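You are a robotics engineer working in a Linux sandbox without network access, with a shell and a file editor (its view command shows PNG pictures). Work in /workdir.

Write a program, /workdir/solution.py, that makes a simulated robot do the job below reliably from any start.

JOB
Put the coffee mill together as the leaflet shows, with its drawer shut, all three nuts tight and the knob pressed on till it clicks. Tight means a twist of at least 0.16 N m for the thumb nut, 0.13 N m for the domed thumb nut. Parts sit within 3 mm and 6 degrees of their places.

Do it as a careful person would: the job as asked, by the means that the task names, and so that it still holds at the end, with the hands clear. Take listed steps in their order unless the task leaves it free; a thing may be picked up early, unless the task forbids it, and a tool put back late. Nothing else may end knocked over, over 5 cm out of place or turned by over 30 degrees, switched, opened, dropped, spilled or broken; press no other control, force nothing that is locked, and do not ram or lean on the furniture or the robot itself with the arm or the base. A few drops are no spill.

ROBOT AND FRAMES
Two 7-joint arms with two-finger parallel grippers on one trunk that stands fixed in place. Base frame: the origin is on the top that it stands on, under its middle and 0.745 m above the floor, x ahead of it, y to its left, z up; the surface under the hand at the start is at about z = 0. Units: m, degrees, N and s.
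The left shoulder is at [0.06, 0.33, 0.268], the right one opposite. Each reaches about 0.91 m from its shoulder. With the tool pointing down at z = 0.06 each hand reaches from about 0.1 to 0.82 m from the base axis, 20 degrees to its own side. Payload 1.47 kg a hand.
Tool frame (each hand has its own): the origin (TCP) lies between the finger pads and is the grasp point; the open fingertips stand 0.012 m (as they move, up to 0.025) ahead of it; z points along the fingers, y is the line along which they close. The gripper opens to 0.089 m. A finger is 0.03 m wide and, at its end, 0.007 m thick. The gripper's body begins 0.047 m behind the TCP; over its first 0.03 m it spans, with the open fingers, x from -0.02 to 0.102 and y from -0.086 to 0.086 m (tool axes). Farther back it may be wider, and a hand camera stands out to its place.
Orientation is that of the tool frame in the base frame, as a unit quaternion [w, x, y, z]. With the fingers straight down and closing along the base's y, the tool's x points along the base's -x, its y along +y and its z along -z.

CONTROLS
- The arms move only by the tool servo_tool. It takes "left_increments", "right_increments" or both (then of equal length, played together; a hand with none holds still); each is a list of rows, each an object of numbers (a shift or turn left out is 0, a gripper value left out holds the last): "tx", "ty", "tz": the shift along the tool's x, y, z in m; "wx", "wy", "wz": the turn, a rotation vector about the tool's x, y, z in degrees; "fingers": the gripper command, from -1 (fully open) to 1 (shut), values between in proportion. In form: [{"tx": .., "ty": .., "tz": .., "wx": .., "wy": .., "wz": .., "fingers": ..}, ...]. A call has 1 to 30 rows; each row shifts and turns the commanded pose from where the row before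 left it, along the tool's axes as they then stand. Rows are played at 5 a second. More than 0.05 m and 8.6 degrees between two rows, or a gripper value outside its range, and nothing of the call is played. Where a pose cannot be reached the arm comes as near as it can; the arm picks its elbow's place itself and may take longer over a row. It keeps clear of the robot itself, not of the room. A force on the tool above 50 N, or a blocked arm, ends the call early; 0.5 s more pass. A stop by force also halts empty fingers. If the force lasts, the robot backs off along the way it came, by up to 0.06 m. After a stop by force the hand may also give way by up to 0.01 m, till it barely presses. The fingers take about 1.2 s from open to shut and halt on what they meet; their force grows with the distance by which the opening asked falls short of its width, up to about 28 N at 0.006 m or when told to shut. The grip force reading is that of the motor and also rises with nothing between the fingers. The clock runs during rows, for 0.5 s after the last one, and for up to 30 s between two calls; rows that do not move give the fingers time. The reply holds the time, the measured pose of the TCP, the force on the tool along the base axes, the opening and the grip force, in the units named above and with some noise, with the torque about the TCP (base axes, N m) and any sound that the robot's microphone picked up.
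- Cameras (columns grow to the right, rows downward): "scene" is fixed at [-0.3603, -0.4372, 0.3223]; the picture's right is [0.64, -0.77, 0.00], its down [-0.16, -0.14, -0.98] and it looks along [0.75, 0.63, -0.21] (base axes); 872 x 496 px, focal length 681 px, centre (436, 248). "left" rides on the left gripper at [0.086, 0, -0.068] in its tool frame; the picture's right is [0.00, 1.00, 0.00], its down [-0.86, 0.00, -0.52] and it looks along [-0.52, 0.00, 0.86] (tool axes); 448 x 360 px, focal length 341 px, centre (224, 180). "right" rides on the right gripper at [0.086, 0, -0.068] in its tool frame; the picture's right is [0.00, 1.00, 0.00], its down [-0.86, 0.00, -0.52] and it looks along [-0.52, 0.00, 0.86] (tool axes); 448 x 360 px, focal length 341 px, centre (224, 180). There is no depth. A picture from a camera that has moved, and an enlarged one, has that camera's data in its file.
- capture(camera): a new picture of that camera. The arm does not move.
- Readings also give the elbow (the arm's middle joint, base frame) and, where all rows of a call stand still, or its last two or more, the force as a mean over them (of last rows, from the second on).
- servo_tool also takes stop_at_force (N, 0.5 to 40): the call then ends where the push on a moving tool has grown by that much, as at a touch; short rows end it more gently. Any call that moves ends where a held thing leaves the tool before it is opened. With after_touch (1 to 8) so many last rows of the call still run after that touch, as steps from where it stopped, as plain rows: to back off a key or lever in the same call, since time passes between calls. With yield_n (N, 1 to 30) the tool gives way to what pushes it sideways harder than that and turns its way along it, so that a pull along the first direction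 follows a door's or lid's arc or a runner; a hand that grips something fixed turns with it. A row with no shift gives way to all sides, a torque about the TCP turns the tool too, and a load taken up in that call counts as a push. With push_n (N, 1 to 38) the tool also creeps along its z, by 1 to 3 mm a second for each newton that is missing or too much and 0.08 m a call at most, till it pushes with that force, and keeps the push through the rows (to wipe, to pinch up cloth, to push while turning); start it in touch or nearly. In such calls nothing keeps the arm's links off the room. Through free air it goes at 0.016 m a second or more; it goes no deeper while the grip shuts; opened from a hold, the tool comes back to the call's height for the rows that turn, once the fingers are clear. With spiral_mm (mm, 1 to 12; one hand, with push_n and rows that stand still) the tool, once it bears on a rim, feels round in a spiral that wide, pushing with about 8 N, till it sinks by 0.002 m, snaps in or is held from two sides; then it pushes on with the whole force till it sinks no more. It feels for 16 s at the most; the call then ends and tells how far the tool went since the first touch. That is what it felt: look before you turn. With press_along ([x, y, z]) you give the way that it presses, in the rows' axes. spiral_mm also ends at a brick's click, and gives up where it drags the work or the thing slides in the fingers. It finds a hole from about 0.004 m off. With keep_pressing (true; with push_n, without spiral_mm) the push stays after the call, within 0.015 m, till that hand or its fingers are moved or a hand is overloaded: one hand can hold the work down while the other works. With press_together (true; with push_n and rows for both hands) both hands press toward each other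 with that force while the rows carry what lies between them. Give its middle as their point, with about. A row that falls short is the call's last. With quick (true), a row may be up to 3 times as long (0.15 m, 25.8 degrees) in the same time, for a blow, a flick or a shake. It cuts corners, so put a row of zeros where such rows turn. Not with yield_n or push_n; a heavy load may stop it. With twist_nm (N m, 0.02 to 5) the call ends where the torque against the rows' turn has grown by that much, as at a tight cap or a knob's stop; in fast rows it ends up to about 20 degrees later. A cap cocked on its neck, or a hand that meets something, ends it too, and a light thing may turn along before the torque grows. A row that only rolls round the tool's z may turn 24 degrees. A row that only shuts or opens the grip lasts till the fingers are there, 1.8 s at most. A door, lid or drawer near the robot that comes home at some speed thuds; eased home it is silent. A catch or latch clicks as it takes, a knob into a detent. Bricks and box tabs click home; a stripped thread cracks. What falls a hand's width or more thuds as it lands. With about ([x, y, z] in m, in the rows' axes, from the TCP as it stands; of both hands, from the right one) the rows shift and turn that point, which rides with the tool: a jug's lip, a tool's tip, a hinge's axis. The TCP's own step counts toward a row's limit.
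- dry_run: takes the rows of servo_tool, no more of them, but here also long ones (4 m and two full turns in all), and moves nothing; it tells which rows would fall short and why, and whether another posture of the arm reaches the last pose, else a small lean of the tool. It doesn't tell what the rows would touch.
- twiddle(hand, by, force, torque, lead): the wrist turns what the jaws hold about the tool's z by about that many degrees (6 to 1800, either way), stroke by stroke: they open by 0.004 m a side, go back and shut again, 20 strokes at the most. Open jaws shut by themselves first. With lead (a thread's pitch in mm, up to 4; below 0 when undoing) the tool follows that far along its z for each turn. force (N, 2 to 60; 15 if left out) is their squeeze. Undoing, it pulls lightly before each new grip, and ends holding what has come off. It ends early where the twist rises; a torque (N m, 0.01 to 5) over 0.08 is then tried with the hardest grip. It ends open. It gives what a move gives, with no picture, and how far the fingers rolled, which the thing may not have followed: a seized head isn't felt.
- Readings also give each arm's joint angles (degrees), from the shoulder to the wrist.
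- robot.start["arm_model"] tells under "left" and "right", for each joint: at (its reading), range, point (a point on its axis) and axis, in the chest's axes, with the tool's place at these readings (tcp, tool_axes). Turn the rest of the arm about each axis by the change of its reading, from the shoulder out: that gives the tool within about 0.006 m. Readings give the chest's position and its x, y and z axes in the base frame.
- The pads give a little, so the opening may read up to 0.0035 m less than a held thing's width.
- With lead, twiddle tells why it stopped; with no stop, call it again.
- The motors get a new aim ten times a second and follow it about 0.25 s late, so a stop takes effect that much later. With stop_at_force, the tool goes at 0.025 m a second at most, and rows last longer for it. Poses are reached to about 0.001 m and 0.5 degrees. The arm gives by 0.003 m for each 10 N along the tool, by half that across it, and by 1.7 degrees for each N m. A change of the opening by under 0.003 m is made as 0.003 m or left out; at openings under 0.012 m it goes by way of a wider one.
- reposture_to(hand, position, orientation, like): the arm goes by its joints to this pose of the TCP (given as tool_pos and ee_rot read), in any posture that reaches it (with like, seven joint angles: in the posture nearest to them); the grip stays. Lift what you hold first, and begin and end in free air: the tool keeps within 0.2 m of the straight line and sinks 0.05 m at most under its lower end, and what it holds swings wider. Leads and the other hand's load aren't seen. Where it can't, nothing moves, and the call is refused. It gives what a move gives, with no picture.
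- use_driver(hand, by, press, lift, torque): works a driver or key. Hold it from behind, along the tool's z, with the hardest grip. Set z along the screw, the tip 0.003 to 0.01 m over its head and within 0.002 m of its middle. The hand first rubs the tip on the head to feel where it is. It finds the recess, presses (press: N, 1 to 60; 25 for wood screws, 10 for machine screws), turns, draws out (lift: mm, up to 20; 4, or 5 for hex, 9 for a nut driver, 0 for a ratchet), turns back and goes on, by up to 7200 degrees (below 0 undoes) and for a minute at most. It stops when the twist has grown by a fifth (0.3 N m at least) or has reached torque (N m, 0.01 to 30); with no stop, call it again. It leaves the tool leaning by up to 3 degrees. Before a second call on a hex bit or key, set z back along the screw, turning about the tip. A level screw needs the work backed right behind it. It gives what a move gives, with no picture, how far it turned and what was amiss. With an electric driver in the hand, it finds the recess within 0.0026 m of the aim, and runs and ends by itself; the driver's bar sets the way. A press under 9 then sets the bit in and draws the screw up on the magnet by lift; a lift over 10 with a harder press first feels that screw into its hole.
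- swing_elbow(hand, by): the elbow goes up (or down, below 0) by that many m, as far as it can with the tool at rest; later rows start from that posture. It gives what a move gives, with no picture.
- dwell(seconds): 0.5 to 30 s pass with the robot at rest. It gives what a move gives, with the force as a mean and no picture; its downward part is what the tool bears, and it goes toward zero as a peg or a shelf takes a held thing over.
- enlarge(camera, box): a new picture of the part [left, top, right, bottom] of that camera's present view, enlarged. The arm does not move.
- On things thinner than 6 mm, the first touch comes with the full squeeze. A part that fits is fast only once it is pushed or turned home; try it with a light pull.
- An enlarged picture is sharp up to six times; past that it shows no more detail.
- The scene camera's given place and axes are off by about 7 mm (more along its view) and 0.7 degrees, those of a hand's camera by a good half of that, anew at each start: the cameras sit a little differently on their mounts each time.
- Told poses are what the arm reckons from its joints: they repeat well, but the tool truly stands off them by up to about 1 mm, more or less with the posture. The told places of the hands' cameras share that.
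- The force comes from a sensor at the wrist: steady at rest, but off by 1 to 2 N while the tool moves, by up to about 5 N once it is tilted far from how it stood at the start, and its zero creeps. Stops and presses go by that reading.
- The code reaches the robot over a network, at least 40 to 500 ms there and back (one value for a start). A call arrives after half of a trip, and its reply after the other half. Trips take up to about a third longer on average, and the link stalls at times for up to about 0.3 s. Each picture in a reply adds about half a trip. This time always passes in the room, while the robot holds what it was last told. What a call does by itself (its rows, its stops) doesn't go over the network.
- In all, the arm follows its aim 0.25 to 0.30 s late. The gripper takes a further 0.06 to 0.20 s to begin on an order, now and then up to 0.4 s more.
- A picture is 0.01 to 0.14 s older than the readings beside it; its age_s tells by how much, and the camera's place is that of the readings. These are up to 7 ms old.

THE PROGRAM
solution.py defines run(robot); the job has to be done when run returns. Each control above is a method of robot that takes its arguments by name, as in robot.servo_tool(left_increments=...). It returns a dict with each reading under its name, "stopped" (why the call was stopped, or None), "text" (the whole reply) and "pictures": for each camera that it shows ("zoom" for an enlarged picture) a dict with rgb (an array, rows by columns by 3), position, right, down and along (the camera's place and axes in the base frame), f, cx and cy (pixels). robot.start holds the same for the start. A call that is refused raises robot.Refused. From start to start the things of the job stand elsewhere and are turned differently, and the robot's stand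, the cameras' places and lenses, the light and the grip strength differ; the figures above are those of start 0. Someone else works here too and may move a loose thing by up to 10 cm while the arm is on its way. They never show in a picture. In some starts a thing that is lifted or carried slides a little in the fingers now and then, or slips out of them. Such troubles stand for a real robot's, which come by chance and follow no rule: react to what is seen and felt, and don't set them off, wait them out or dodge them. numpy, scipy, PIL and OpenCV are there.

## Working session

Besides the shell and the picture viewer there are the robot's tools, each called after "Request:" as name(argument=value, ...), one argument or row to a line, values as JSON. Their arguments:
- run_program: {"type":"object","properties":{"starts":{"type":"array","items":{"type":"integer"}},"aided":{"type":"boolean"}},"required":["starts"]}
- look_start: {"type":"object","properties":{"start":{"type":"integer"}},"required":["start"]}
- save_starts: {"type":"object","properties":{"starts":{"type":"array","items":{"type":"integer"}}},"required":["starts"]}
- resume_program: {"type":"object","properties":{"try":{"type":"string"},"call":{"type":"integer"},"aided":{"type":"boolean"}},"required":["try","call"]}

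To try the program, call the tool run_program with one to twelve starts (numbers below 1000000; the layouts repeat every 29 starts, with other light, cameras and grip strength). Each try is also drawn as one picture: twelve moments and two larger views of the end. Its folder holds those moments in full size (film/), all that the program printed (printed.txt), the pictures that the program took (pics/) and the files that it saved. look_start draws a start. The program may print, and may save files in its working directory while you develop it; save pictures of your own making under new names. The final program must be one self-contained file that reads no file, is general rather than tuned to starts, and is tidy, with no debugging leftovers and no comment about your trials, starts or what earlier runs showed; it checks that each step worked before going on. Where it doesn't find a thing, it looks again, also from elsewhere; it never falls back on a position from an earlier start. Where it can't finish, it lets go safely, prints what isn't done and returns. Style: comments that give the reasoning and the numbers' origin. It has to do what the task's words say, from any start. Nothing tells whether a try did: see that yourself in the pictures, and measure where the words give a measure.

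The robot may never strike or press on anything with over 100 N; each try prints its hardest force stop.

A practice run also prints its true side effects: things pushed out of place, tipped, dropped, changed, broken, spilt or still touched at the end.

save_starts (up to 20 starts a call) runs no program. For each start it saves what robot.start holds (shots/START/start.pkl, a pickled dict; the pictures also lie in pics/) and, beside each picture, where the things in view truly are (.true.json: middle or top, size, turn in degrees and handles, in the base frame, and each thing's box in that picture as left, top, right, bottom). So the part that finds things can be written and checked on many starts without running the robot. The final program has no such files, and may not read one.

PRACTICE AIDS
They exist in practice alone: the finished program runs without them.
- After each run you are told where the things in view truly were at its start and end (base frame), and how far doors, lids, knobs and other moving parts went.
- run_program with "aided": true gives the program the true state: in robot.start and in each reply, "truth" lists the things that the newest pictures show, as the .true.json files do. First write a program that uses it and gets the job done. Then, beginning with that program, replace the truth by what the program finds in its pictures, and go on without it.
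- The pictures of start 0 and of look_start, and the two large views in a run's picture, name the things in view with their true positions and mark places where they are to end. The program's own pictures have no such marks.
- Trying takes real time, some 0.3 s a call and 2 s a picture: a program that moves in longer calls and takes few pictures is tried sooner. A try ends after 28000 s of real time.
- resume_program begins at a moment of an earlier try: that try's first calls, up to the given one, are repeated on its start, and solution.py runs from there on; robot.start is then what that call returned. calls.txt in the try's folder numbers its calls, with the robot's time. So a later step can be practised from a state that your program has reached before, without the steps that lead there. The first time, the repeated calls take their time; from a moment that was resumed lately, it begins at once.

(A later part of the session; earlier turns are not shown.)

```bash
cd /workdir; cat src/a_geom.py src/b_parts.py
```

```text
import bisect
import collections
import contextlib
import functools
import heapq
import itertools

import cv2
import numpy as np
from scipy import ndimage
from scipy.spatial import ConvexHull, KDTree
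from scipy.spatial.transform import Rotation

# ---------------------------------------------------------------------------------------------
# Poses are 4 x 4 matrices.  Lengths are in mm and angles in degrees, except in calls to the robot.
# ---------------------------------------------------------------------------------------------
X, Y, Z = np.eye(3)
norm = np.linalg.norm


def unit(v):
    return v / np.maximum(norm(v, axis=-1, keepdims=True), 1e-9)


def shift(x=0.0, y=0.0, z=0.0):
    pose = np.eye(4)
    pose[:3, 3] = (x, y, z) if np.isscalar(x) else x
    return pose


def turn(axis, degrees=1.0):
    pose = np.eye(4)
    pose[:3, :3] = Rotation.from_rotvec(np.asarray(axis, float) * degrees, degrees=True).as_matrix()
    return pose


def inv(pose):
    return np.linalg.inv(pose)


def apply(pose, points):
    return np.asarray(points, float) @ pose[:3, :3].T + pose[:3, 3]


def rotvec(pose):
    return Rotation.from_matrix(pose[:3, :3]).as_rotvec(degrees=True)


def angle(a, b):
    return float(np.degrees(np.arccos(np.clip(unit(a) @ unit(b), -1, 1))))


def heading(v):
    return float(np.degrees(np.arctan2(v[1], v[0])))


def wrap(degrees, period=360.0):
    return (degrees + period / 2) % period - period / 2


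def spun(pose, about, by):
    """The pose turned by the rotation vector `by` (base axes) round the point `about`."""
    return shift(about) @ turn(by) @ shift(-np.asarray(about)) @ pose


def swing(a, b):
    """The rotation vector of the shortest turn from direction a to direction b."""
    axis = np.cross(a, b)
    return (unit(axis) if norm(axis) > 1e-6 else unit(np.cross(a, [0.6, 0.8, 0.1]))) * angle(a, b)


def lattice(step, *spans):
    """Shifts on a grid; each span is (from, to) along x, y and z."""
    return np.stack(np.meshgrid(*(np.arange(a, b + 0.01, step) for a, b in spans)), -1).reshape(-1, 3)


# ---------------------------------------------------------------------------------------------
# Shapes: turned and extruded pieces.  A shape knows its edges (for finding it in pictures) and
# the distance from any point to it (for what hides what, and for keeping clear).
# ---------------------------------------------------------------------------------------------
def polygon_distance(corners, u, v):
    """Signed distance from the points (u, v) to a polygon, below 0 inside."""
    square, inside = np.full(u.shape, np.inf), np.zeros(u.shape, bool)
    for a, b in zip(corners, np.roll(corners, -1, 0)):
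        (du, dv), pu, pv = b - a, u - a[0], v - a[1]
        t = np.clip((pu * du + pv * dv) / (du * du + dv * dv), 0, 1)
        square = np.minimum(square, (pu - t * du) ** 2 + (pv - t * dv) ** 2)
        if dv:
            inside ^= ((a[1] > v) != (b[1] > v)) & (pu < pv * du / dv)
    return np.where(inside, -1, 1) * np.sqrt(square)


class Piece:
    """A polygon that is turned round z (given as r, z) or drawn out along z (given as x, y)."""

    def __init__(self, corners, heights=None, at=np.eye(4), hole=False, stuff=""):
        corners = np.array(corners, float)
        u, v = corners.T
        self.corners = corners if u @ np.roll(v, -1) > v @ np.roll(u, -1) else corners[::-1]
        self.heights, self.at, self.hole, self.stuff = heights, at, hole, stuff

    def distance(self, points):
        x, y, z = apply(inv(self.at), points).T
        if self.heights is None:
            # The side that lies on the axis is no surface, so it is moved out of the way.
            corners = self.corners - np.outer(self.corners[:, 0] == 0, [50, 0])
            return polygon_distance(corners, np.hypot(x, y), z)
        across = polygon_distance(self.corners, x, y)
        along = np.maximum(self.heights[0] - z, z - self.heights[1])
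        outside = np.hypot(np.maximum(across, 0), np.maximum(along, 0))
        return outside + np.minimum(np.maximum(across, along), 0)

    def lines(self):
        """The mesh's lines, each as: start, end and the normals of the two faces that meet there."""
        a, b = self.corners, np.roll(self.corners, -1, 0)
        out = unit((b - a)[:, ::-1] * [1, -1])
        lines = []
        for p, q, n, before in zip(a, b, out, np.roll(out, 1, 0)):
            if self.heights is not None:
                low, high = self.heights
                side = [*n, 0]
                lines += [([*p, low], [*q, low], side, -Z), ([*p, high], [*q, high], side, Z),
                          ([*p, low], [*p, high], side, [*before, 0])]
                continue
            step = np.pi / 24
            for t in np.arange(48) * step:
                def at(rz, dt):
                    return [rz[0] * np.cos(t + dt * step), rz[0] * np.sin(t + dt * step), rz[1]]
                if p[0] > 0:
                    lines.append((at(p, 0), at(p, 1), at(n, 0.5), at(before, 0.5)))
                if abs(n[0]) > 0.05 and p[0] + q[0] > 0:
                    lines.append((at(p, 0), at(q, 0), at(n, 0.5), at(n, -0.5)))
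        lines = np.array(lines, float) @ self.at[:3, :3].T
        lines[:, :2] += self.at[:3, 3]
        lines[:, 2:] *= -1 if self.hole else 1
        return lines


def lathe(*profile, **more):
    return Piece(profile, **more)


def rod(radius, low, high, **more):
    return lathe((0, low), (radius, low), (radius, high), (0, high), **more)


def box(x0, x1, y0, y1, z0, z1, **more):
    return Piece([(x0, y0), (x1, y0), (x1, y1), (x0, y1)], (z0, z1), **more)


class Shape:
    MARGIN = 8.0

    def __init__(self, *pieces, cell=0.5, period=360):
        """`period` is the turn round z after which it looks the same again, or 0 for a round shape."""
        self.pieces, self.cell, self.period = pieces, cell, period
        lines = np.concatenate([piece.lines() for piece in pieces])
        length = norm(lines[:, 1] - lines[:, 0], axis=1)
        count = np.ceil(length / (2.5 * cell)).astype(int)
        share = np.concatenate([(np.arange(n) + 0.5) / n for n in count])[:, None]
        start, end, first, second = np.repeat(lines, count, 0).transpose(1, 0, 2)
        points = start + share * (end - start)
        outward = unit(first + second)
        # Lines that are buried in another piece, or where two pieces lie flush, are no edges.
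        keep = (self.exact(points + 0.3 * outward) > 0.05) & (np.abs(self.exact(points)) < 0.25)
        keep &= np.minimum(self.exact(points + 0.3 * first), self.exact(points + 0.3 * second)) > -0.25
        self.points, self.along, self.outward = points[keep], unit(end - start)[keep], outward[keep]
        self.first, self.second = first[keep], second[keep]
        self.length = np.repeat(length / count, count)[keep]
        self.crease = (self.first * self.second).sum(1) < 0.8
        self.low, self.high = self.points.min(0), self.points.max(0)
        self.middle, self.radius = (self.low + self.high) / 2, norm(self.high - self.low) / 2
        self.field = None
        self.skin, self.facing, self.stuff = self.surface(max(2.5, 3 * cell))

    def surface(self, spacing):
        """Evenly spread points on the faces, with their normals and what they are made of."""
        axes = [np.linspace(a, b, int((b - a) / spacing) + 2) for a, b in zip(self.low - 0.1, self.high + 0.1)]
        points = np.stack(np.meshgrid(*axes), -1).reshape(-1, 3)
        points = points[np.abs(self.exact(points)) < 0.55 * spacing]
        points = np.random.default_rng(0).permutation(points)  # so that any part of the list is a fair sample
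        for _ in range(2):
            d = self.exact(points)
            normals = unit(np.stack([self.exact(points + 0.05 * e) - d for e in (X, Y, Z)], 1))
            points = points - d[:, None] * normals
        solid = [piece for piece in self.pieces if not piece.hole]
        nearest = np.argmin([piece.distance(points) for piece in solid], axis=0)
        return points, normals, np.array([piece.stuff for piece in solid])[nearest]

    def exact(self, points):
        distance = np.full(len(points), np.inf)
        for piece in self.pieces:
            d = piece.distance(points)
            distance = np.maximum(distance, -d) if piece.hole else np.minimum(distance, d)
        return distance

    def distance(self, points):
        """As exact(), but read from a table that is made at the first use."""
        origin = self.low - self.MARGIN
        if self.field is None:
            xs, ys, zs = (np.arange(a, b + self.MARGIN, self.cell) for a, b in zip(origin, self.high))
            plane = np.stack(np.meshgrid(0, ys, zs, indexing="ij"), -1).reshape(-1, 3)
            slices = [self.exact(plane + x * X).astype(np.float32) for x in xs]
            self.field = np.reshape(slices, (len(xs), len(ys), len(zs)))
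        index = np.rint((points - origin) / self.cell).astype(int)
        held = np.clip(index, 0, np.array(self.field.shape) - 1)
        beyond = np.sqrt(((index - held) ** 2).sum(-1)) * self.cell
        return self.field[held[..., 0], held[..., 1], held[..., 2]] + beyond

    def hides(self, points, eye):
        """Which points (in the shape's frame) are hidden from the eye by this shape."""
        ray = unit(eye - points)
        nearest = ((self.middle - points) * ray).sum(1)
        todo = np.flatnonzero(norm(points + nearest[:, None] * ray - self.middle, axis=1) < self.radius)
        depth = np.maximum(nearest - self.radius, self.cell)
        hidden = np.zeros(len(points), bool)
        while len(todo):
            d = self.distance(points[todo] + depth[todo, None] * ray[todo])
            hidden[todo] = d < -0.3 * self.cell
            depth[todo] += np.maximum(d, 2 * self.cell)
            todo = todo[~hidden[todo] & (depth[todo] < nearest[todo] + self.radius)]
        return hidden

    def edges(self, eye, most):
        """Evenly spread points (as indices) on the outlines and creases that the eye sees."""
        ray = eye - self.points
        a, b = (ray * self.first).sum(1) > 0, (ray * self.second).sum(1) > 0
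        index = np.flatnonzero((a != b) | (self.crease & a))
        seen = norm(np.cross(unit(ray[index]), self.along[index]), axis=1) * self.length[index]
        run = np.cumsum(seen)
        index = np.unique(index[np.searchsorted(run, (np.arange(most) + 0.5) / most * run[-1])])
        return index[~self.hides(self.points[index] + 0.6 * self.cell * self.outward[index], eye)]


class Vast(Shape):
    distance = Shape.exact  # too large for a table of distances


def gap(points, solids, most=20.0):
    """How far the points keep from the table and from the solids (shape, pose), up to `most`."""
    least = min(most, points[:, 2].min())
    low, high = points.min(0), points.max(0)
    for shape, pose in solids:
        middle = apply(pose, shape.middle)
        if least < 0 or norm(middle - np.clip(middle, low, high)) > shape.radius + least:
            continue
        local = (points - pose[:3, 3]) @ pose[:3, :3]
        local = local[(np.abs(local - shape.middle) < shape.high - shape.middle + least).all(1)]
        if len(local):
            rough = shape.distance(local)
            if rough.min() < least + shape.cell:
                least = min(least, shape.exact(local[np.argsort(rough)[:60]]).min())
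    return least


def gap_bounds(poses, points, solids, most=5.0):
    """For each pose, a distance that gap() can't exceed.  This is quick with few points."""
    poses = np.array(poses)
    points = points @ poses[:, :3, :3].transpose(0, 2, 1) + poses[:, None, :3, 3]
    least, low, high = np.minimum(points[..., 2].min(1), most), points.min(1), points.max(1)
    for shape, pose in solids:
        middle = apply(pose, shape.middle)
        near = np.flatnonzero((norm(middle - np.clip(middle, low, high), axis=1) < shape.radius + most) & (least > 0))
        local = (points[near] - pose[:3, 3]) @ pose[:3, :3]
        which, index = np.nonzero((np.abs(local - shape.middle) < shape.high - shape.middle + most).all(-1))
        np.minimum.at(least, near[which], shape.distance(local[which, index]) + 0.5 * shape.cell)
    return least
# ---------------------------------------------------------------------------------------------
# The kit, measured on enlarged pictures.  Each part has its origin under it, on the axis of the
# mill, and stands as it will in the mill, whose x points from the drawer to the back.
# ---------------------------------------------------------------------------------------------
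POST_Y, POST_TOP = 55.0, 142.0
CASE_HALF, CASE_TOP, PLINTH_TOP = 64.0, 80.0, 12.0
CRANK_ARM = 80.0
BOARD_TOP = 10.0


def segment(radius, chord):
    t = np.linspace(-1, 1, 28) * np.arccos(chord / radius)
    return radius * np.c_[np.cos(t), np.sin(t)]


def rounded(half, low, high, radius):
    t = np.radians([0, 30, 60, 90, 90, 120, 150, 180, 180, 210, 240, 270, 270, 300, 330, 360])
    middles = [(half - radius, high - radius), (radius - half, high - radius),
               (radius - half, low + radius), (half - radius, low + radius)]
    return np.repeat(middles, 4, 0) + radius * np.c_[np.cos(t), np.sin(t)]


def pin(radius, low, high, **more):
    return lathe((0, low), (radius, low), (radius, high - 1), (radius - 1, high), (0, high), **more)


# The plinth's edges are rounded by 3 mm; the box that has the same outline from above is a little smaller.
CASE = Shape(
    box(-89.6, 73.6, -73.6, 73.6, 1.4, 10.6, stuff="grey"),
    box(-63.7, 63.7, -63.7, 63.7, PLINTH_TOP, 79.7, stuff="brown"), box(-63.8, 32, -30.3, 30.3, 11.9, 47.7, hole=True),
    lathe((0, 79.8), (25, 79.8), (23.4, 78.3), (23.4, 66.3), (5.6, 66.3), (4, 65), (4, 58), (0, 58), hole=True),
    *(pin(2.9, 79.7, POST_TOP, at=shift(y=y), stuff="grey") for y in (-POST_Y, POST_Y)), cell=1.5)
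DRAWER = Shape(
    box(0, 93.3, -28, 28, 0, 34.2, stuff="wood"), box(0, 89.1, -24, 24, 4.4, 34.25, hole=True),
    box(0, 93.35, -24, 24, 31.1, 34.25, hole=True), box(-6.3, 0, -33.8, 33.8, 0.4, 38.5, stuff="brown"),
    lathe((0, 0), (4, 0), (4, 8.8), (7, 8.8), (8, 9.8), (8, 16), (6.5, 17.5), (0, 17.5),
          at=shift(-6.3, 0, 21.4) @ turn(Y, -90), stuff="brass"), cell=1.0)
SQUARE = Shape(box(-3.3, 3.3, -3.3, 3.3, 89.8, 101.3, stuff="grey"), pin(2.5, 101.3, 112, stuff="grey"), cell=0.25)
SPINDLE = Shape(
    lathe((0, 0), (3, 0), (4, 1), (4, 13.7), (15.5, 13.7), (15.5, 17.5), (7.7, 37.5), (4.9, 37.5), (4.9, 89.8),
          (0, 89.8), stuff="grey"), *SQUARE.pieces, period=0)
RING = Shape(lathe((19.4, 0), (22, 0), (23, 1), (23, 27), (22, 28), (19.4, 28), stuff="grey"), period=0)
HOPPER = Shape(lathe((23.6, 0), (27, 0), (27, 14), (46, 30.7), (46, 42), (43.5, 42), (43.5, 32.6), (23.6, 14.7),
                     stuff="copper"), cell=0.8, period=0)
BRIDGE = Shape(box(-11, 11, -67, 67, 0, 7.8, stuff="grey"), rod(5.6, -0.05, 7.85, hole=True),
               *(rod(3.7, -0.05, 7.85, hole=True, at=shift(y=y)) for y in (-POST_Y, POST_Y)), period=180)
NUT = Shape(lathe((4.1, 0), (6.8, 0), (6.8, 4), (11.4, 4), (11.4, 14), (4.1, 14), (3.2, 13.1), (3.2, 0.9),
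                  stuff="brass"), cell=0.4, period=0)
LID = Shape(
    Piece(segment(46.7, 12), (7.2, 10.5), stuff="brown"), Piece(segment(41, 12.4), (0, 7.2), stuff="wood"),
    lathe((0, 10.5), (4.9, 10.5), (4.9, 14.8), (5.9, 14.8), (6.9, 15.8), (6.9, 25), (6.3, 26.4), (4.9, 27), (0, 27),
          at=shift(27), stuff="brass"))
WHEEL = Shape(lathe((6.4, 0), (16.4, 0), (16.4, 11.8), (6.4, 11.8), (5.5, 10.9), (5.5, 0.9), stuff="grey"), cell=0.4, period=0)
CRANK = Shape(
    rod(11, 0, 11, stuff="red"), box(0, CRANK_ARM, -5.8, 5.8, 3.8, 10.9, stuff="red"),
    rod(8, 0, 11, at=shift(CRANK_ARM), stuff="red"), pin(2.9, 11, 23, at=shift(CRANK_ARM), stuff="grey"),
    box(-3.9, 3.9, -3.9, 3.9, -0.05, 11.05, hole=True))
DOME = Shape(lathe((3.5, 0), (10.4, 0), (10.4, 12), (9, 12), (8, 16), (4.9, 19.5), (0, 20.8), (0, 12), (2.7, 12),
                   (2.7, 0.8), stuff="grey"), cell=0.4, period=0)
KNOB = Shape(lathe((4.4, 0), (7.5, 0), (7.5, 2.9), (13, 14), (13.6, 19.7), (13.3, 28), (10.8, 33), (5.3, 35.5),
                   (0, 36), (0, 13), (3.3, 13), (3.3, 1), stuff="ebony"), cell=0.4, period=0)

# What stands round about: two boards that the parts come on, one with a holder and one with two
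# battens, and the leaflet, which leans back.
BOARD = Shape(box(-135, 135, -120, 120, 0, BOARD_TOP, stuff="wood"), cell=2.0)
HOLDER = Shape(lathe((4.5, 10), (19.8, 10), (19.8, 26), (4.5, 26), at=shift(75, -65), stuff="wood"))
BATTENS = Shape(*(box(10, 50, y - 4, y + 4, 10, 18, stuff="wood") for y in (-30, 30)))
LEAFLET = Shape(box(0, 3, -210, 210, 3, 300, at=turn(Y, 27.3), stuff="grey"), cell=3.0)
WALL = Vast(box(0, 90, -1500, 1500, 0, 900), cell=30.0)
LEAFLET_DEPTH = 190.0  # from its foot to the end of its strut, which stands at the wall

# ---------------------------------------------------------------------------------------------
# The hand, in the tool frame: the sizes given with the robot, and the rest from pictures that
# one hand took of the other.  A finger has its origin at the middle of its pad's tip.
# ---------------------------------------------------------------------------------------------
FULL_OPEN = 88.8
CAMERA = shift(86.6, 0, -68.2) @ turn(Y, -31.14) @ turn(Z, 90)
EDGEWISE = turn(X, 90) @ turn(Y, 90)  # for outlines given as (y, z) and drawn out along x
FLATWISE = turn(X, 90)                # for outlines given as (x, z) and drawn out along y
PAD_END = 2.2                         # the rubber ends that far short of the nominal fingertip
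BACKING = box(-8.3, 8.3, 7, 13.9, -44, -12.7)
TIP = Shape(Piece(rounded(14.9, -39.6, -PAD_END, 2.8), (-2, -0.15), at=FLATWISE),
            Piece(rounded(16.3, -41, -2.1, 1.5), (-7, -2), at=FLATWISE), BACKING, cell=0.6)
FINGER = Shape(
    Piece(rounded(16, -41, 0, 2), (-7, 0), at=FLATWISE), BACKING, box(-13, 13, 4, 17, -58, -39),
    Piece([(8, -44), (14, -38), (32, -56), (50, -60), (50, -80), (8, -80)], (-8, 8), at=EDGEWISE), cell=1.0)
PALM = Shape(
    Piece([(-20, -46), (26, -46), (37, -150), (-37, -150)], (-52, 52), at=FLATWISE),
    box(-54, -28, -22, 22, -119, -79), box(68, 106, -14, 14, -94, -60),
    Piece([(30, -130), (30, -112), (75, -80), (85, -92)], (-7, 7), at=FLATWISE),
    rod(50, -290, -150), cell=3.0)


def tip_ahead(opening):
    """The fingers hang on links of 55 mm, so their tips come forward as they shut (12 to 25 mm)."""
    return 12.0 + np.sqrt(55.0 ** 2 - (opening / 2 - 9) ** 2) - 42.05


def fingers(tool, opening):
    return [(FINGER, tool @ turn(Z, side) @ shift(0, opening / 2, tip_ahead(opening))) for side in (0, 180)]


@functools.lru_cache(maxsize=64)
def hull(opening):
    """Points on the hand.  The palm is known less well than the fingers, so it is taken 3 mm larger."""
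    finger = np.vstack([FINGER.points[::2], FINGER.skin[::3]])
    front = lattice(4, (-18, 24), (-50, 50), (-43, -43))  # so dense that the spindle can't pass between
    palm = np.vstack([front, PALM.skin + 3 * PALM.facing, PALM.points[::2] + 3 * PALM.outward[::2]])
    return np.vstack([palm, *(apply(pose, finger) for _, pose in fingers(np.eye(4), opening))])


@functools.lru_cache(maxsize=64)
def sketch(opening):
    """A few of the hand's points: its outermost ones and a sample of the rest."""
    points = hull(opening)
    return np.vstack([points[ConvexHull(points).vertices[::2]], points[::25]])


# The robot's own foot plate, mast and arm bases.
FOOT = Shape(box(-60, 100, -45, 45, 0, 100), rod(40, 0, 420), cell=4.0)
ARM_BASE = Shape(rod(66, 0, 330), cell=4.0)
```

```bash
cd /workdir; cat src/c_vision.py src/d_hand.py
```

```text
# ---------------------------------------------------------------------------------------------
# Pictures, and fitting a shape's edges to them.
# ---------------------------------------------------------------------------------------------
# Log colour (brightness, red less green, green less blue) as measured against the table's wood,
# which takes out the light and the camera's cast: the mean, then the spread.  Glare draws every
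# colour toward grey, hence the paler entries; shade deepens the case's brown.
COLOURS = (("wood", (-0.2, 0.0, 0.0), (0.5, 0.04, 0.06)),
           ("grey", (-0.2, -0.19, -0.27), (0.8, 0.06, 0.08)), ("grey", (-0.4, -0.08, -0.15), (0.4, 0.04, 0.05)),
           ("brown", (-0.55, 0.19, 0.0), (0.45, 0.06, 0.1)), ("brown", (-0.15, 0.05, -0.15), (0.3, 0.06, 0.05)),
           ("brown", (-1.45, 0.33, 0.3), (0.3, 0.08, 0.1)),
           ("brass", (-0.3, 0.04, 0.48), (0.5, 0.08, 0.16)),
           ("copper", (-0.6, 0.34, 0.22), (0.4, 0.08, 0.08)),
           ("red", (-0.5, 0.58, -0.17), (0.5, 0.18, 0.09)),
           ("ebony", (-1.2, 0.07, -0.08), (0.25, 0.08, 0.08)))
STUFFS = list(dict.fromkeys(name for name, _, _ in COLOURS))


def log_colour(rgb):
    r, g, b = cv2.split(np.log(cv2.GaussianBlur(rgb.astype(np.float32), (0, 0), 1.0) + 10))
    return np.dstack([(r + g + b) / 3, r - g, g - b])


def wood_colour(pictures):
    """Most of what the survey shows is wood, apart from the fingers in the lowest third."""
    return np.median(np.concatenate([log_colour(p.rgb)[:220:4, ::4].reshape(-1, 3) for p in pictures]), axis=0)


def told_pose(told):
    pose = shift(np.array(told["position"]) * 1000.0)
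    pose[:3, :3] = Rotation.from_matrix(np.column_stack([told["right"], told["down"], told["along"]])).as_matrix()
    return pose


class Picture:
    FAINT = 0.02  # the least step in log colour per pixel that counts as an edge, above the grain

    def __init__(self, told, tool, mount, blockers=(), wood=None):
        self.rgb, self.f, self.wood = told["rgb"], float(told["f"]), wood
        self.centre = np.array([told["cx"], told["cy"]], float) - 0.5
        self.size = np.array(self.rgb.shape[1::-1])
        self.told, self.tool, self.blockers = told_pose(told), tool, list(blockers)
        self.set_mount(mount)
        self.fields = {}

    def set_mount(self, mount):
        """`mount` is where the camera truly sits, in the frame of its told place."""
        self.pose = self.told @ mount
        self.eye = self.pose[:3, 3]

    def project(self, points):
        p = (np.asarray(points, float) - self.eye) @ self.pose[:3, :3]
        return p[..., :2] * (self.f / np.maximum(p[..., 2:], 1.0)) + self.centre

    def scale(self, point):
        """Pixels per mm at that point."""
        return self.f / max((point - self.eye) @ self.pose[:3, 2], 1.0)

    def hidden(self, points, blockers=()):
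        hidden = np.zeros(len(points), bool)
        for shape, pose in (*self.blockers, *blockers):
            back, index = inv(pose), np.flatnonzero(~hidden)
            hidden[index] = shape.hides(apply(back, points[index]), apply(back, self.eye))
        return hidden

    def shows(self, points, blockers=()):
        pixels = self.project(points)
        seen = ((pixels > 2) & (pixels < self.size - 3)).all(1)
        seen[seen] = ~self.hidden(points[seen], blockers)
        return seen

    def edge_field(self):
        """Squared colour gradient as two channels with the angle doubled, so that its sign drops out.

        Logarithms make it independent of the light; hue steps count extra because shadows have none.
        """
        if "edge" not in self.fields:
            r, g, b = cv2.split(np.log(self.rgb.astype(np.float32) + 14))
            total = 0
            for channel, blur in (((r + g + b) / 3, 0.8), (1.6 * (r - g), 1.2), (1.2 * (g - b), 1.2)):
                smooth = cv2.GaussianBlur(channel, (0, 0), blur)
                du, dv = (cv2.Scharr(smooth, -1, *order, scale=1 / 32) for order in ((1, 0), (0, 1)))
                total = total + np.dstack([du * du - dv * dv, 2 * du * dv])
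            self.fields["edge"] = total
        return self.fields["edge"]

    def stuff_at(self, points):
        """For each point, how likely its pixel shows each of the STUFFS."""
        if "stuff" not in self.fields:
            colour = log_colour(self.rgb) - self.wood
            # Each picture has its own exposure, so brightness is taken against the wood in it.
            wooden = np.abs(colour[..., 1:]).max(-1) < 0.07
            colour[..., 0] -= np.median(colour[wooden, 0]) if wooden.mean() > 0.05 else 0
            odds = np.zeros(colour.shape[:2] + (len(STUFFS),), np.float32)
            for name, mean, spread in COLOURS:
                off = (colour - np.float32(mean)) / np.float32(spread)
                odds[..., STUFFS.index(name)] += np.exp(-0.5 * (off * off).sum(-1))
            self.fields["stuff"] = np.uint8(255 * odds / (odds.sum(-1, keepdims=True) + 0.003))
        u, v = np.clip(np.rint(self.project(points)), 0, self.size - 1).astype(int).T
        return self.fields["stuff"][v, u] / 255

    def edge_maps(self, spread):
        """For eight directions, how clear an edge lies within `spread` pixels, less the clutter round it."""
        if spread not in self.fields:
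            field, maps = self.edge_field(), []
            disc = cv2.getStructuringElement(cv2.MORPH_ELLIPSE, (2 * spread - 1,) * 2)
            for t in np.arange(8) * np.pi / 4:
                along = np.maximum(field @ np.float32([np.cos(t), np.sin(t)]), 0)
                clear = along / (np.hypot(*cv2.split(field)) + self.FAINT ** 2)
                near = cv2.GaussianBlur(cv2.dilate(clear ** 2, disc), (0, 0), 0.5 * spread)
                maps.append(100 * (near - 0.7 * cv2.blur(near, (10 * spread + 1,) * 2)))
            self.fields[spread] = np.int8(maps)
        return self.fields[spread]


def sample(image, pixels):
    pixels = np.asarray(pixels, np.float32)
    flat = np.clip(pixels.reshape(-1, pixels.shape[-2], 2), -9, 9999)
    values = cv2.remap(image, flat, None, cv2.INTER_LINEAR)
    return values.reshape(pixels.shape[:-1] + image.shape[2:])


def outline(shape, pose, picture, most, blockers=()):
    """A shape's edge points that the picture shows: in space, as pixels, and the edges' normals."""
    index = shape.edges(apply(inv(pose), picture.eye), most)
    points = apply(pose, shape.points[index])
    seen = picture.shows(points + 0.5 * shape.outward[index] @ pose[:3, :3].T, blockers)
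    points, along = points[seen], shape.along[index[seen]] @ pose[:3, :3].T
    pixels = picture.project(points)
    return points, pixels, unit(picture.project(points + 0.1 * along) - pixels)[:, ::-1] * [1, -1]


def match(shape, pose, picture, reach, most=400, blockers=()):
    """Looks across each of the shape's edges for an edge in the picture, up to `reach` mm away.

    Gives the points, the direction in space in which each was sought, how far off the picture's
    edge lies (mm) and how clear it is (0 to 1).
    """
    points, pixels, normal = outline(shape, pose, picture, most, blockers)
    if len(points) < 5:
        return np.zeros((0, 3)), np.zeros((0, 3)), np.zeros(0), np.zeros(0)
    scale = picture.f / ((points - picture.eye) @ picture.pose[:3, 2])
    span = max(reach * np.median(scale), 2.5)
    steps = np.arange(-np.ceil(span) - 1, np.ceil(span) + 1.1, 0.5)
    line = pixels[:, None] + steps[:, None] * normal[:, None]
    side = normal[:, None, ::-1] * [1.5, -1.5]
    field = sum(sample(picture.edge_field(), line + k * side) for k in (-1, 0, 1)) / 3
    u, v = normal.T[:, :, None]
    strength = np.sqrt(np.maximum(field[..., 0] * (u * u - v * v) + field[..., 1] * 2 * u * v, 0))
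    before, here, after = strength[:, :-2], strength[:, 1:-1], strength[:, 2:]
    clear = here ** 2 / (here ** 2 + picture.FAINT ** 2) * ((here >= before) & (here > after))
    merit = clear * here ** 0.3 * np.exp(-(steps[1:-1] / span) ** 2)
    best = np.arange(len(points)), merit.argmax(1)
    bend = np.minimum(before[best] - 2 * here[best] + after[best], -1e-9)
    offset = steps[1:-1][best[1]] + 0.25 * np.clip((before[best] - after[best]) / bend, -2, 2)
    axes = picture.pose[:3, :3]
    slant = ((pixels - picture.centre) * normal).sum(1) / picture.f
    return points, normal @ axes[:, :2].T - np.outer(slant, axes[:, 2]), offset / scale, clear[best]


def solve(rows, offsets, weights, prior, pull, tolerance):
    """Least squares in which offsets well beyond `tolerance` lose their say."""
    step = np.zeros(rows.shape[1])
    for k in (2.0, 1.4, 1.0, 1.0):
        w = weights / (1 + ((offsets - rows @ step) / (k * tolerance)) ** 2) ** 2
        step = np.linalg.solve(rows.T @ (rows * w[:, None]) + prior, rows.T @ (w * offsets) + pull)
    return step


def motion_rows(points, directions, about):
    """How far each point moves along its direction per mm of shift and per degree of turn."""
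    return np.hstack([directions, np.radians(np.cross(points - about, directions))])


def fit(shape, pose, pictures, reaches=(3, 2, 1.2, 0.8, 0.6), slack=None, blockers=(), axes=np.eye(3)):
    """Moves the shape till its edges lie on the pictures' edges.

    `slack` says how far (mm and degrees, in `axes`) it may be expected to lie from the given pose.
    """
    first = pose
    scaled = np.kron(np.eye(2), axes) / np.array(slack or (10, 10, 10, 20, 20, 20), float)
    prior = scaled @ scaled.T
    for reach in reaches:
        middle = apply(pose, shape.middle)
        found = [match(shape, pose, p, reach, 300, blockers) for p in pictures]
        points, directions, offsets, clear = map(np.concatenate, zip(*found))
        if len(points) < 10:
            break
        back = np.r_[apply(first, shape.middle) - middle, rotvec(first @ inv(pose))]
        # Neighbouring points err alike, so each counts as a measurement good to twice the reach.
        step = solve(motion_rows(points, directions, middle), offsets, clear / (2 * reach) ** 2,
                     prior, prior @ back, 0.4 * reach)
        pose = shift(step[:3]) @ spun(pose, middle, step[3:])
    return pose


def agreement(shape, pose, pictures, blockers=(), within=0.4):
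    """The share of the shape's edges that the pictures bear out."""
    marks = []
    for picture in pictures:
        _, _, offsets, clear = match(shape, pose, picture, 1.5 * within, 300, blockers)
        limit = max(within, 1.0 / picture.scale(apply(pose, shape.middle)))
        marks.append(clear * np.exp(-0.5 * (offsets / limit) ** 2))
    marks = np.concatenate(marks)
    return float(marks.sum() / max(len(marks), 30))


def scan(shape, pose, shifts, pictures, within, blockers=(), most=60):
    """For each shift of the pose, how well the pictures have edges within so many mm of the shape's."""
    total, count = np.zeros(len(shifts)), np.zeros(len(shifts))
    for picture in pictures:
        index = shape.edges(apply(inv(pose), picture.eye), most)
        points = apply(pose, shape.points[index])
        free = ~picture.hidden(points, blockers)
        points, along = points[free], shape.along[index[free]] @ pose[:3, :3].T
        du, dv = (picture.project(points + 0.1 * along) - picture.project(points)).T
        layer = np.rint(np.arctan2(du, -dv) / (np.pi / 8)).astype(np.int32) % 8
        axes, (width, height) = picture.pose[:3, :3], picture.size
        x, y, z = np.float32((points - picture.eye) @ axes).T[:, None] + np.float32(shifts @ axes).T[:, :, None]
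        scale = np.float32(picture.f) / np.maximum(z, 1)
        u, v = (np.int32(w * scale + np.float32(c + 0.5)) for w, c in zip((x, y), picture.centre))
        inside = (u > 1) & (u < width - 2) & (v > 1) & (v < height - 2)
        depth = max(norm(apply(pose, shape.middle) - picture.eye), 1.0)
        maps = picture.edge_maps(max(1, int(round(within * picture.f / depth))))
        total += (maps.take((layer * height + v) * width + u, mode="clip") * inside).sum(1)
        count += inside.sum(1)
    # The half view added below keeps a pose from winning by a few points at a picture's border.
    return total / 100 / (count + most / 2)


def rough_mount(tips):
    """Where a hand's camera sits to a millimetre or two, from pictures of its fingers (pose, picture)."""
    mount = np.eye(4)
    for step, span in ((1.5, 15), (0.7, 3)):
        shifts = lattice(step, *[(-span, span)] * 3)
        merit = 0
        for pose, picture in tips:
            picture.set_mount(mount)
            merit += scan(TIP, pose, -shifts @ picture.pose[:3, :3].T, [picture], 0.7 * step)
        mount = mount @ shift(shifts[merit.argmax()])
    return mount


def calibrate(mount, case, of_case, tips):
    """Refines the mount: views of the case from all round pin down its axes, the fingers its place."""
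    # The case stands flat on the table; the mount is off by some 4 mm and 0.4 degrees.
    prior = np.diag(1 / np.array([10, 10, 0.05, 0.05, 0.05, 5, 6, 6, 6, 0.5, 0.5, 0.5]) ** 2)
    first = case = shift(*case[:2, 3]) @ turn(Z, heading(case[:, 0]))
    for reach in (6, 4, 3, 2, 1.5, 1.2, 1, 0.8):
        rows, offsets, weights = [], [], []
        middle = apply(case, CASE.middle)
        for shape, pose, picture in [(CASE, case, p) for p in of_case] + [(TIP, *tip) for tip in tips]:
            picture.set_mount(mount)
            axes = picture.pose[:3, :3]
            points, directions, offset, clear = match(shape, pose, picture, min(reach, 6 if shape is CASE else 1), 500)
            rows.append(np.hstack([motion_rows(points, directions, middle) * (shape is CASE),
                                   -motion_rows((points - picture.eye) @ axes, directions @ axes, 0)]))
            offsets.append(offset)
            weights.append(clear / (2 * reach) ** 2)
        back = np.r_[apply(first, CASE.middle) - middle, rotvec(first @ inv(case)), -mount[:3, 3], -rotvec(mount)]
        step = solve(*map(np.concatenate, (rows, offsets, weights)), prior, prior @ back, 0.4 * reach)
        case = shift(step[:3]) @ spun(case, middle, step[3:6])
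        mount = mount @ shift(step[6:9]) @ turn(step[9:])
    for picture in of_case:
        picture.set_mount(mount)
    return case, mount


def colour_match(shape, pose, pictures, blockers=()):
    """The share of the shape's faces that the pictures show in the right colour.  Wood proves nothing."""
    index = np.flatnonzero(shape.stuff != "wood")[:400]
    normals = shape.facing[index] @ pose[:3, :3].T
    points = apply(pose, shape.skin[index]) + shape.cell * normals
    stuff = np.array([STUFFS.index(name) for name in shape.stuff[index]])
    right = total = 0.0
    for picture in pictures:
        weight = np.maximum((unit(picture.eye - points) * normals).sum(1), 0)
        weight *= picture.shows(points, [(shape, pose), *blockers])
        right += weight @ picture.stuff_at(points)[np.arange(len(points)), stuff]
        total += weight.sum()
    return right / max(total, 1.0)
# ---------------------------------------------------------------------------------------------
# One arm: moving, feeling, gripping and looking.
# ---------------------------------------------------------------------------------------------
DOWN = turn(Y, 180)  # fingers straight down, camera toward the robot
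CRUISING = 200.0     # an empty hand at this height clears the mill and all else that may have been moved


class Setback(Exception):
    """A step didn't go as meant.  It is tried again from a fresh look."""


class Obstructed(Setback):
    """Something is where nothing was known to be."""

    def __init__(self, point):
        super().__init__("a hand met something on its way down")
        self.point = point


class Lost(Setback):
    """A search of the whole table was in vain."""


def raised(tool, height):
    return shift(z=max(0.0, height - tool[2, 3])) @ tool


def twist_of(tool):
    """How far the tool is turned round the vertical, apart from its lean."""
    return heading((turn(swing(tool[:3, 2], -Z)) @ tool @ DOWN)[:2, 0])


def camera_pose(target, distance, bearing, pitch):
    """The tool pose from which its camera looks at `target` along that bearing and down by `pitch`."""
    camera = turn(Z, bearing) @ turn(Y, pitch) @ turn(Y, 90) @ turn(Z, 90) @ shift(z=-distance)
    return shift(target) @ camera @ inv(CAMERA)


def rows_along(poses):
    rows = []
    for a, b in zip(poses, poses[1:]):
        step = inv(a) @ b
        rows.append(dict(zip(("tx", "ty", "tz", "wx", "wy", "wz"), map(float, (*step[:3, 3] / 1000, *rotvec(step))))))
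    return rows


def apart(a, b):
    """How far two poses are from each other, in mm and in degrees."""
    return float(norm(a[:3, 3] - b[:3, 3])), float(norm(rotvec(a @ inv(b))))


def between(a, b, step):
    """Poses from a to b, at most `step` mm and 8 degrees apart."""
    far, by = b[:3, 3] - a[:3, 3], rotvec(b @ inv(a))
    count = int(max(norm(far) / step, norm(by) / 8)) + 2
    return [shift(t * far) @ spun(a, a[:3, 3], t * by) for t in np.linspace(0, 1, count)]


class Joints:
    """The arm's model."""

    def __init__(self, model, chest):
        self.at, self.axes, self.limits = (np.array(model[key], float) for key in ("at", "axis", "range"))
        self.points = 1000 * np.add(model["point"], chest)
        self.tool = shift(1000 * np.add(model["tcp"], chest))
        self.tool[:3, :3] = Rotation.from_matrix(np.transpose(model["tool_axes"])).as_matrix()

    def chain(self, angles):
        """The tool's pose, and each joint's point and axis."""
        moved, points, axes = np.eye(4), [], []
        for point, axis, by in zip(self.points, self.axes, angles - self.at):
            points.append(apply(moved, point))
            axes.append(moved[:3, :3] @ axis)
            moved = moved @ spun(np.eye(4), point, axis * by)
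        return moved @ self.tool, np.array(points), np.array(axes)

    def forward(self, angles):
        return self.chain(angles)[0]

    def bones(self, angles):
        """Points along the middle of the arm, which is about 100 mm thick."""
        tool, points, _ = self.chain(angles)
        corners = [*points[1:5], points[6], apply(tool, -120 * Z)]
        return np.vstack([np.linspace(a, b, int(norm(b - a) / 30) + 2) for a, b in zip(corners, corners[1:])])

    def solve(self, goal, angles):
        """Joint angles for that pose near the given ones, or None.  The upper arm's twist is changed last."""
        ease = np.array([1, 1, 0.2, 1, 1, 1, 1.0])
        for _ in range(40):
            tool, points, axes = self.chain(angles)
            error = np.r_[(goal - tool)[:3, 3] / 5, rotvec(goal @ inv(tool))]
            if norm(error) < 0.2:
                return angles
            # How the tool shifts (in units of 5 mm) and turns per degree of each joint.
            rates = np.vstack([np.radians(np.cross(axes, tool[:3, 3] - points)).T / 5, axes.T])
            step = ease * np.linalg.lstsq(np.vstack([rates * ease, 0.05 * np.eye(7)]), np.r_[error, np.zeros(7)])[0]
            angles = np.clip(angles + step / max(1, norm(step) / 25), *(self.limits + [4, -4]).T)
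        return None


class Hand:
    WRIST = (0, 0, -247)  # where the forearm comes to the tool's axis

    def __init__(self, robot, name, readings):
        self.robot, self.name, self.readings = robot, name, readings
        self.side = 1 if name == "left" else -1
        self.joints = Joints(robot.start["arm_model"][name], robot.start["chest position"])
        self.shoulder = self.joints.points[0]
        self.parking = shift(320, 450 * self.side, 330) @ turn(Z, 70 * self.side) @ DOWN
        self.mount, self.wood = np.eye(4), None
        self.error = np.zeros(3), np.zeros(3)  # the shift and the turn that the tool's readings lack
        self.part, self.hold = None, None  # what it holds, and that part's pose in the tool frame
        self.gripped = 0.0                 # the opening at which it took that part
        self.last_seen = (0.0, None)       # the belief and the pose that its camera last gave for it
        self.heard = ""                    # the sounds during its moves

    def call(self, control, **arguments):
        reply = getattr(self.robot, control)(**arguments)
        self.readings.update(reply)
        self.heard += reply["text"].partition("heard:")[2].split("\n")[0]
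        if self.part:
            self.part.pose = self.pose @ self.hold
            if self.opening < 0.5 * self.gripped:
                self.lose_grip()
        return reply

    def lose_grip(self):
        part, self.part = self.part, None
        part.lose()
        raise Setback(f"the {part.name} slipped out of the fingers")

    def read(self, what):
        return np.array(self.readings[f"{self.name}_{what}"], float)

    @property
    def reckoned(self):
        pose = shift(self.read("tool_pos") * 1000)
        pose[:3, :3] = Rotation.from_quat(np.roll(self.read("ee_rot"), -1)).as_matrix()
        return pose

    @property
    def pose(self):
        pose = self.reckoned
        return shift(self.error[0]) @ spun(pose, pose[:3, 3], self.error[1])

    @property
    def opening(self):
        return float(np.clip(self.read("gripper_width") * 1000, 0, FULL_OPEN))

    def points(self):
        """Points on the hand and on what it holds, in the tool frame."""
        load = [apply(self.hold, self.part.shape.skin[:700])] if self.part else []
        return np.vstack([hull(round(self.opening)), *load])

    def solids(self):
        return [(PALM, self.pose), *fingers(self.pose, self.opening)]

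    def bearing_to(self, tool):
        return heading(apply(tool, self.WRIST) - self.shoulder)

    def roll(self, tool):
        """About where the last joint stands for this pose.  It ends where the camera faces the shoulder."""
        return wrap(twist_of(tool) - self.bearing_to(tool) - 180)

    def stretch(self, tool):
        return norm(apply(tool, self.WRIST) - self.shoulder)

    def clear_of_robot(self, bones):
        """The robot won't bring an arm's middle line nearer than this to its mast, or to the other arm's base."""
        mast, base = (norm(bones[:, :2] - axis, axis=1).min() for axis in (0, self.shoulder[:2] * [1, -1]))
        return mast > 115 and base > 210

    def strain(self, tool):
        """How awkward a pose is.  The elbow is fully bent at a stretch of 166 mm and straight near 710."""
        stretch, tilt = self.stretch(tool), angle(tool[:3, 2], -Z)
        roll, out = abs(self.roll(tool)), norm(apply(tool, self.WRIST)[:2] - self.shoulder[:2])
        if not 205 < stretch < 690 or tilt > 82 or roll > 168 or out < 150:
            return np.inf
        if not self.clear_of_robot(apply(tool, [self.WRIST, -120 * Z])):
            return np.inf
        over = np.array([(265 - stretch) / 35, (stretch - 600) / 40, (roll - 110) / 30, tilt / 40])
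        return float((np.maximum(over, 0) ** 2).sum())

    def plain_posture(self, tool):
        """Joint angles for the pose with the elbow on top, from where all joints have room both ways."""
        for forearm in (0, 70, -70):
            guess = [-self.side * self.bearing_to(tool), 0, 0, 110, forearm, 80, self.side * self.roll(tool)]
            angles = self.joints.solve(tool, np.array(guess, float))
            if angles is not None and abs(angles[2]) < 50:
                return angles if self.clear_of_robot(self.joints.bones(angles)) else None
        return None

    def keeps_off(self, angles, solids):
        """Whether there are such joint angles, and the arm above the hand then clears the table and the solids."""
        solids = [solid for solid in solids if solid[0] not in (FOOT, ARM_BASE)]
        return angles is not None and gap(self.joints.bones(angles)[:-4], solids, 65) > 62

    def fits(self, tool, solids):
        return self.keeps_off(self.plain_posture(tool), solids)

    def reposture(self, angles):
        goal = self.joints.forward(angles)
        try:
            reply = self.call("reposture_to", hand=self.name, position=(goal[:3, 3] / 1000).tolist(), like=angles.tolist(),
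                              orientation=np.roll(Rotation.from_matrix(goal[:3, :3]).as_quat(), 1).tolist())
        except self.robot.Refused:
            return False
        if reply["stopped"]:
            self.wait(1.0)
            raise Setback(f"the {self.name} arm didn't get there ({reply['stopped']})")
        return True

    def reaches(self, *goals):
        rows = rows_along([self.pose, *goals])
        return "fall short" not in self.robot.dry_run(**{f"{self.name}_increments": rows})["text"]

    def servo(self, rows, **options):
        for first in range(0, len(rows), 30):
            reply = self.call("servo_tool", **{f"{self.name}_increments": rows[first:first + 30]}, **options)
            if reply["stopped"]:
                break
        return reply

    def wait(self, seconds):
        return self.servo([{}] * round(5 * seconds))

    def move(self, goal, step=40.0):
        """Goes straight to the goal, with two still rows at the end for the arm to catch up."""
        reply = self.servo(rows_along(between(self.pose, goal, step)) + [{}, {}])
        if reply["stopped"] or apart(self.pose, goal)[0] > 12:
            self.wait(1.0)  # if the stop was for a slip, the fingers shut meanwhile
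            raise Setback(f"the {self.name} arm didn't get there ({reply['stopped']})")

    def align(self, goal, within=0.3):
        """A move ends up to 1 mm off, but the readings tell by how much, so that is made up for.

        If something is in the way, each try would only press harder.
        """
        at_rest = self.read("wrist_force")
        for _ in range(4):
            far, turned = apart(self.pose, goal)
            if far < within and turned < 0.4 or norm(self.read("wrist_force") - at_rest) > 3:
                break
            if self.servo(rows_along(between(self.pose, goal, 5.0)) + [{}, {}], stop_at_force=7.0)["stopped"]:
                break

    def feel(self, goal, force=5.0, step=4.0):
        """Goes toward the goal till something is in the way.  Tells whether it was."""
        return bool(self.servo(rows_along(between(self.pose, goal, step)), stop_at_force=force)["stopped"])

    def open_to(self, opening):
        self.servo([{"fingers": float(np.clip(1 - 2 * opening / FULL_OPEN, -1, 1))}])

    def look(self, target=None, radius=None):
        """A picture from where the hand is: the whole view, or enlarged to `radius` round `target`."""
        if target is None:
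            told = self.robot.capture(camera=self.name)["pictures"][self.name]
        else:
            wide = self.robot.start["pictures"][self.name]
            size = np.array(wide["rgb"].shape[1::-1])
            p = apply(inv(self.pose @ CAMERA @ self.mount), target)
            # Enlarging gains nothing beyond six times.
            half = np.clip(wide["f"] * radius / p[2] / size[1], 1 / 12, 1 / 2) * size
            centre = np.clip(p[:2] / p[2] * wide["f"] + (wide["cx"], wide["cy"]), half, size - half)
            corners = [int(round(c)) for c in (*(centre - half), *(centre + half))]
            told = self.robot.enlarge(camera=self.name, box=corners)["pictures"]["zoom"]
        # The tool's readings and the camera's place differ by up to 2 mm with the posture.  Things are
        # located from the camera's place, so the tool's pose is taken from it too.
        tool = told_pose(told) @ inv(CAMERA)
        self.error = (tool - self.reckoned)[:3, 3], rotvec(tool @ inv(self.reckoned))
        load = [(self.part.shape, tool @ self.hold)] if self.part else []
        return Picture(told, tool, self.mount, fingers(tool, self.opening) + load, self.wood)
```

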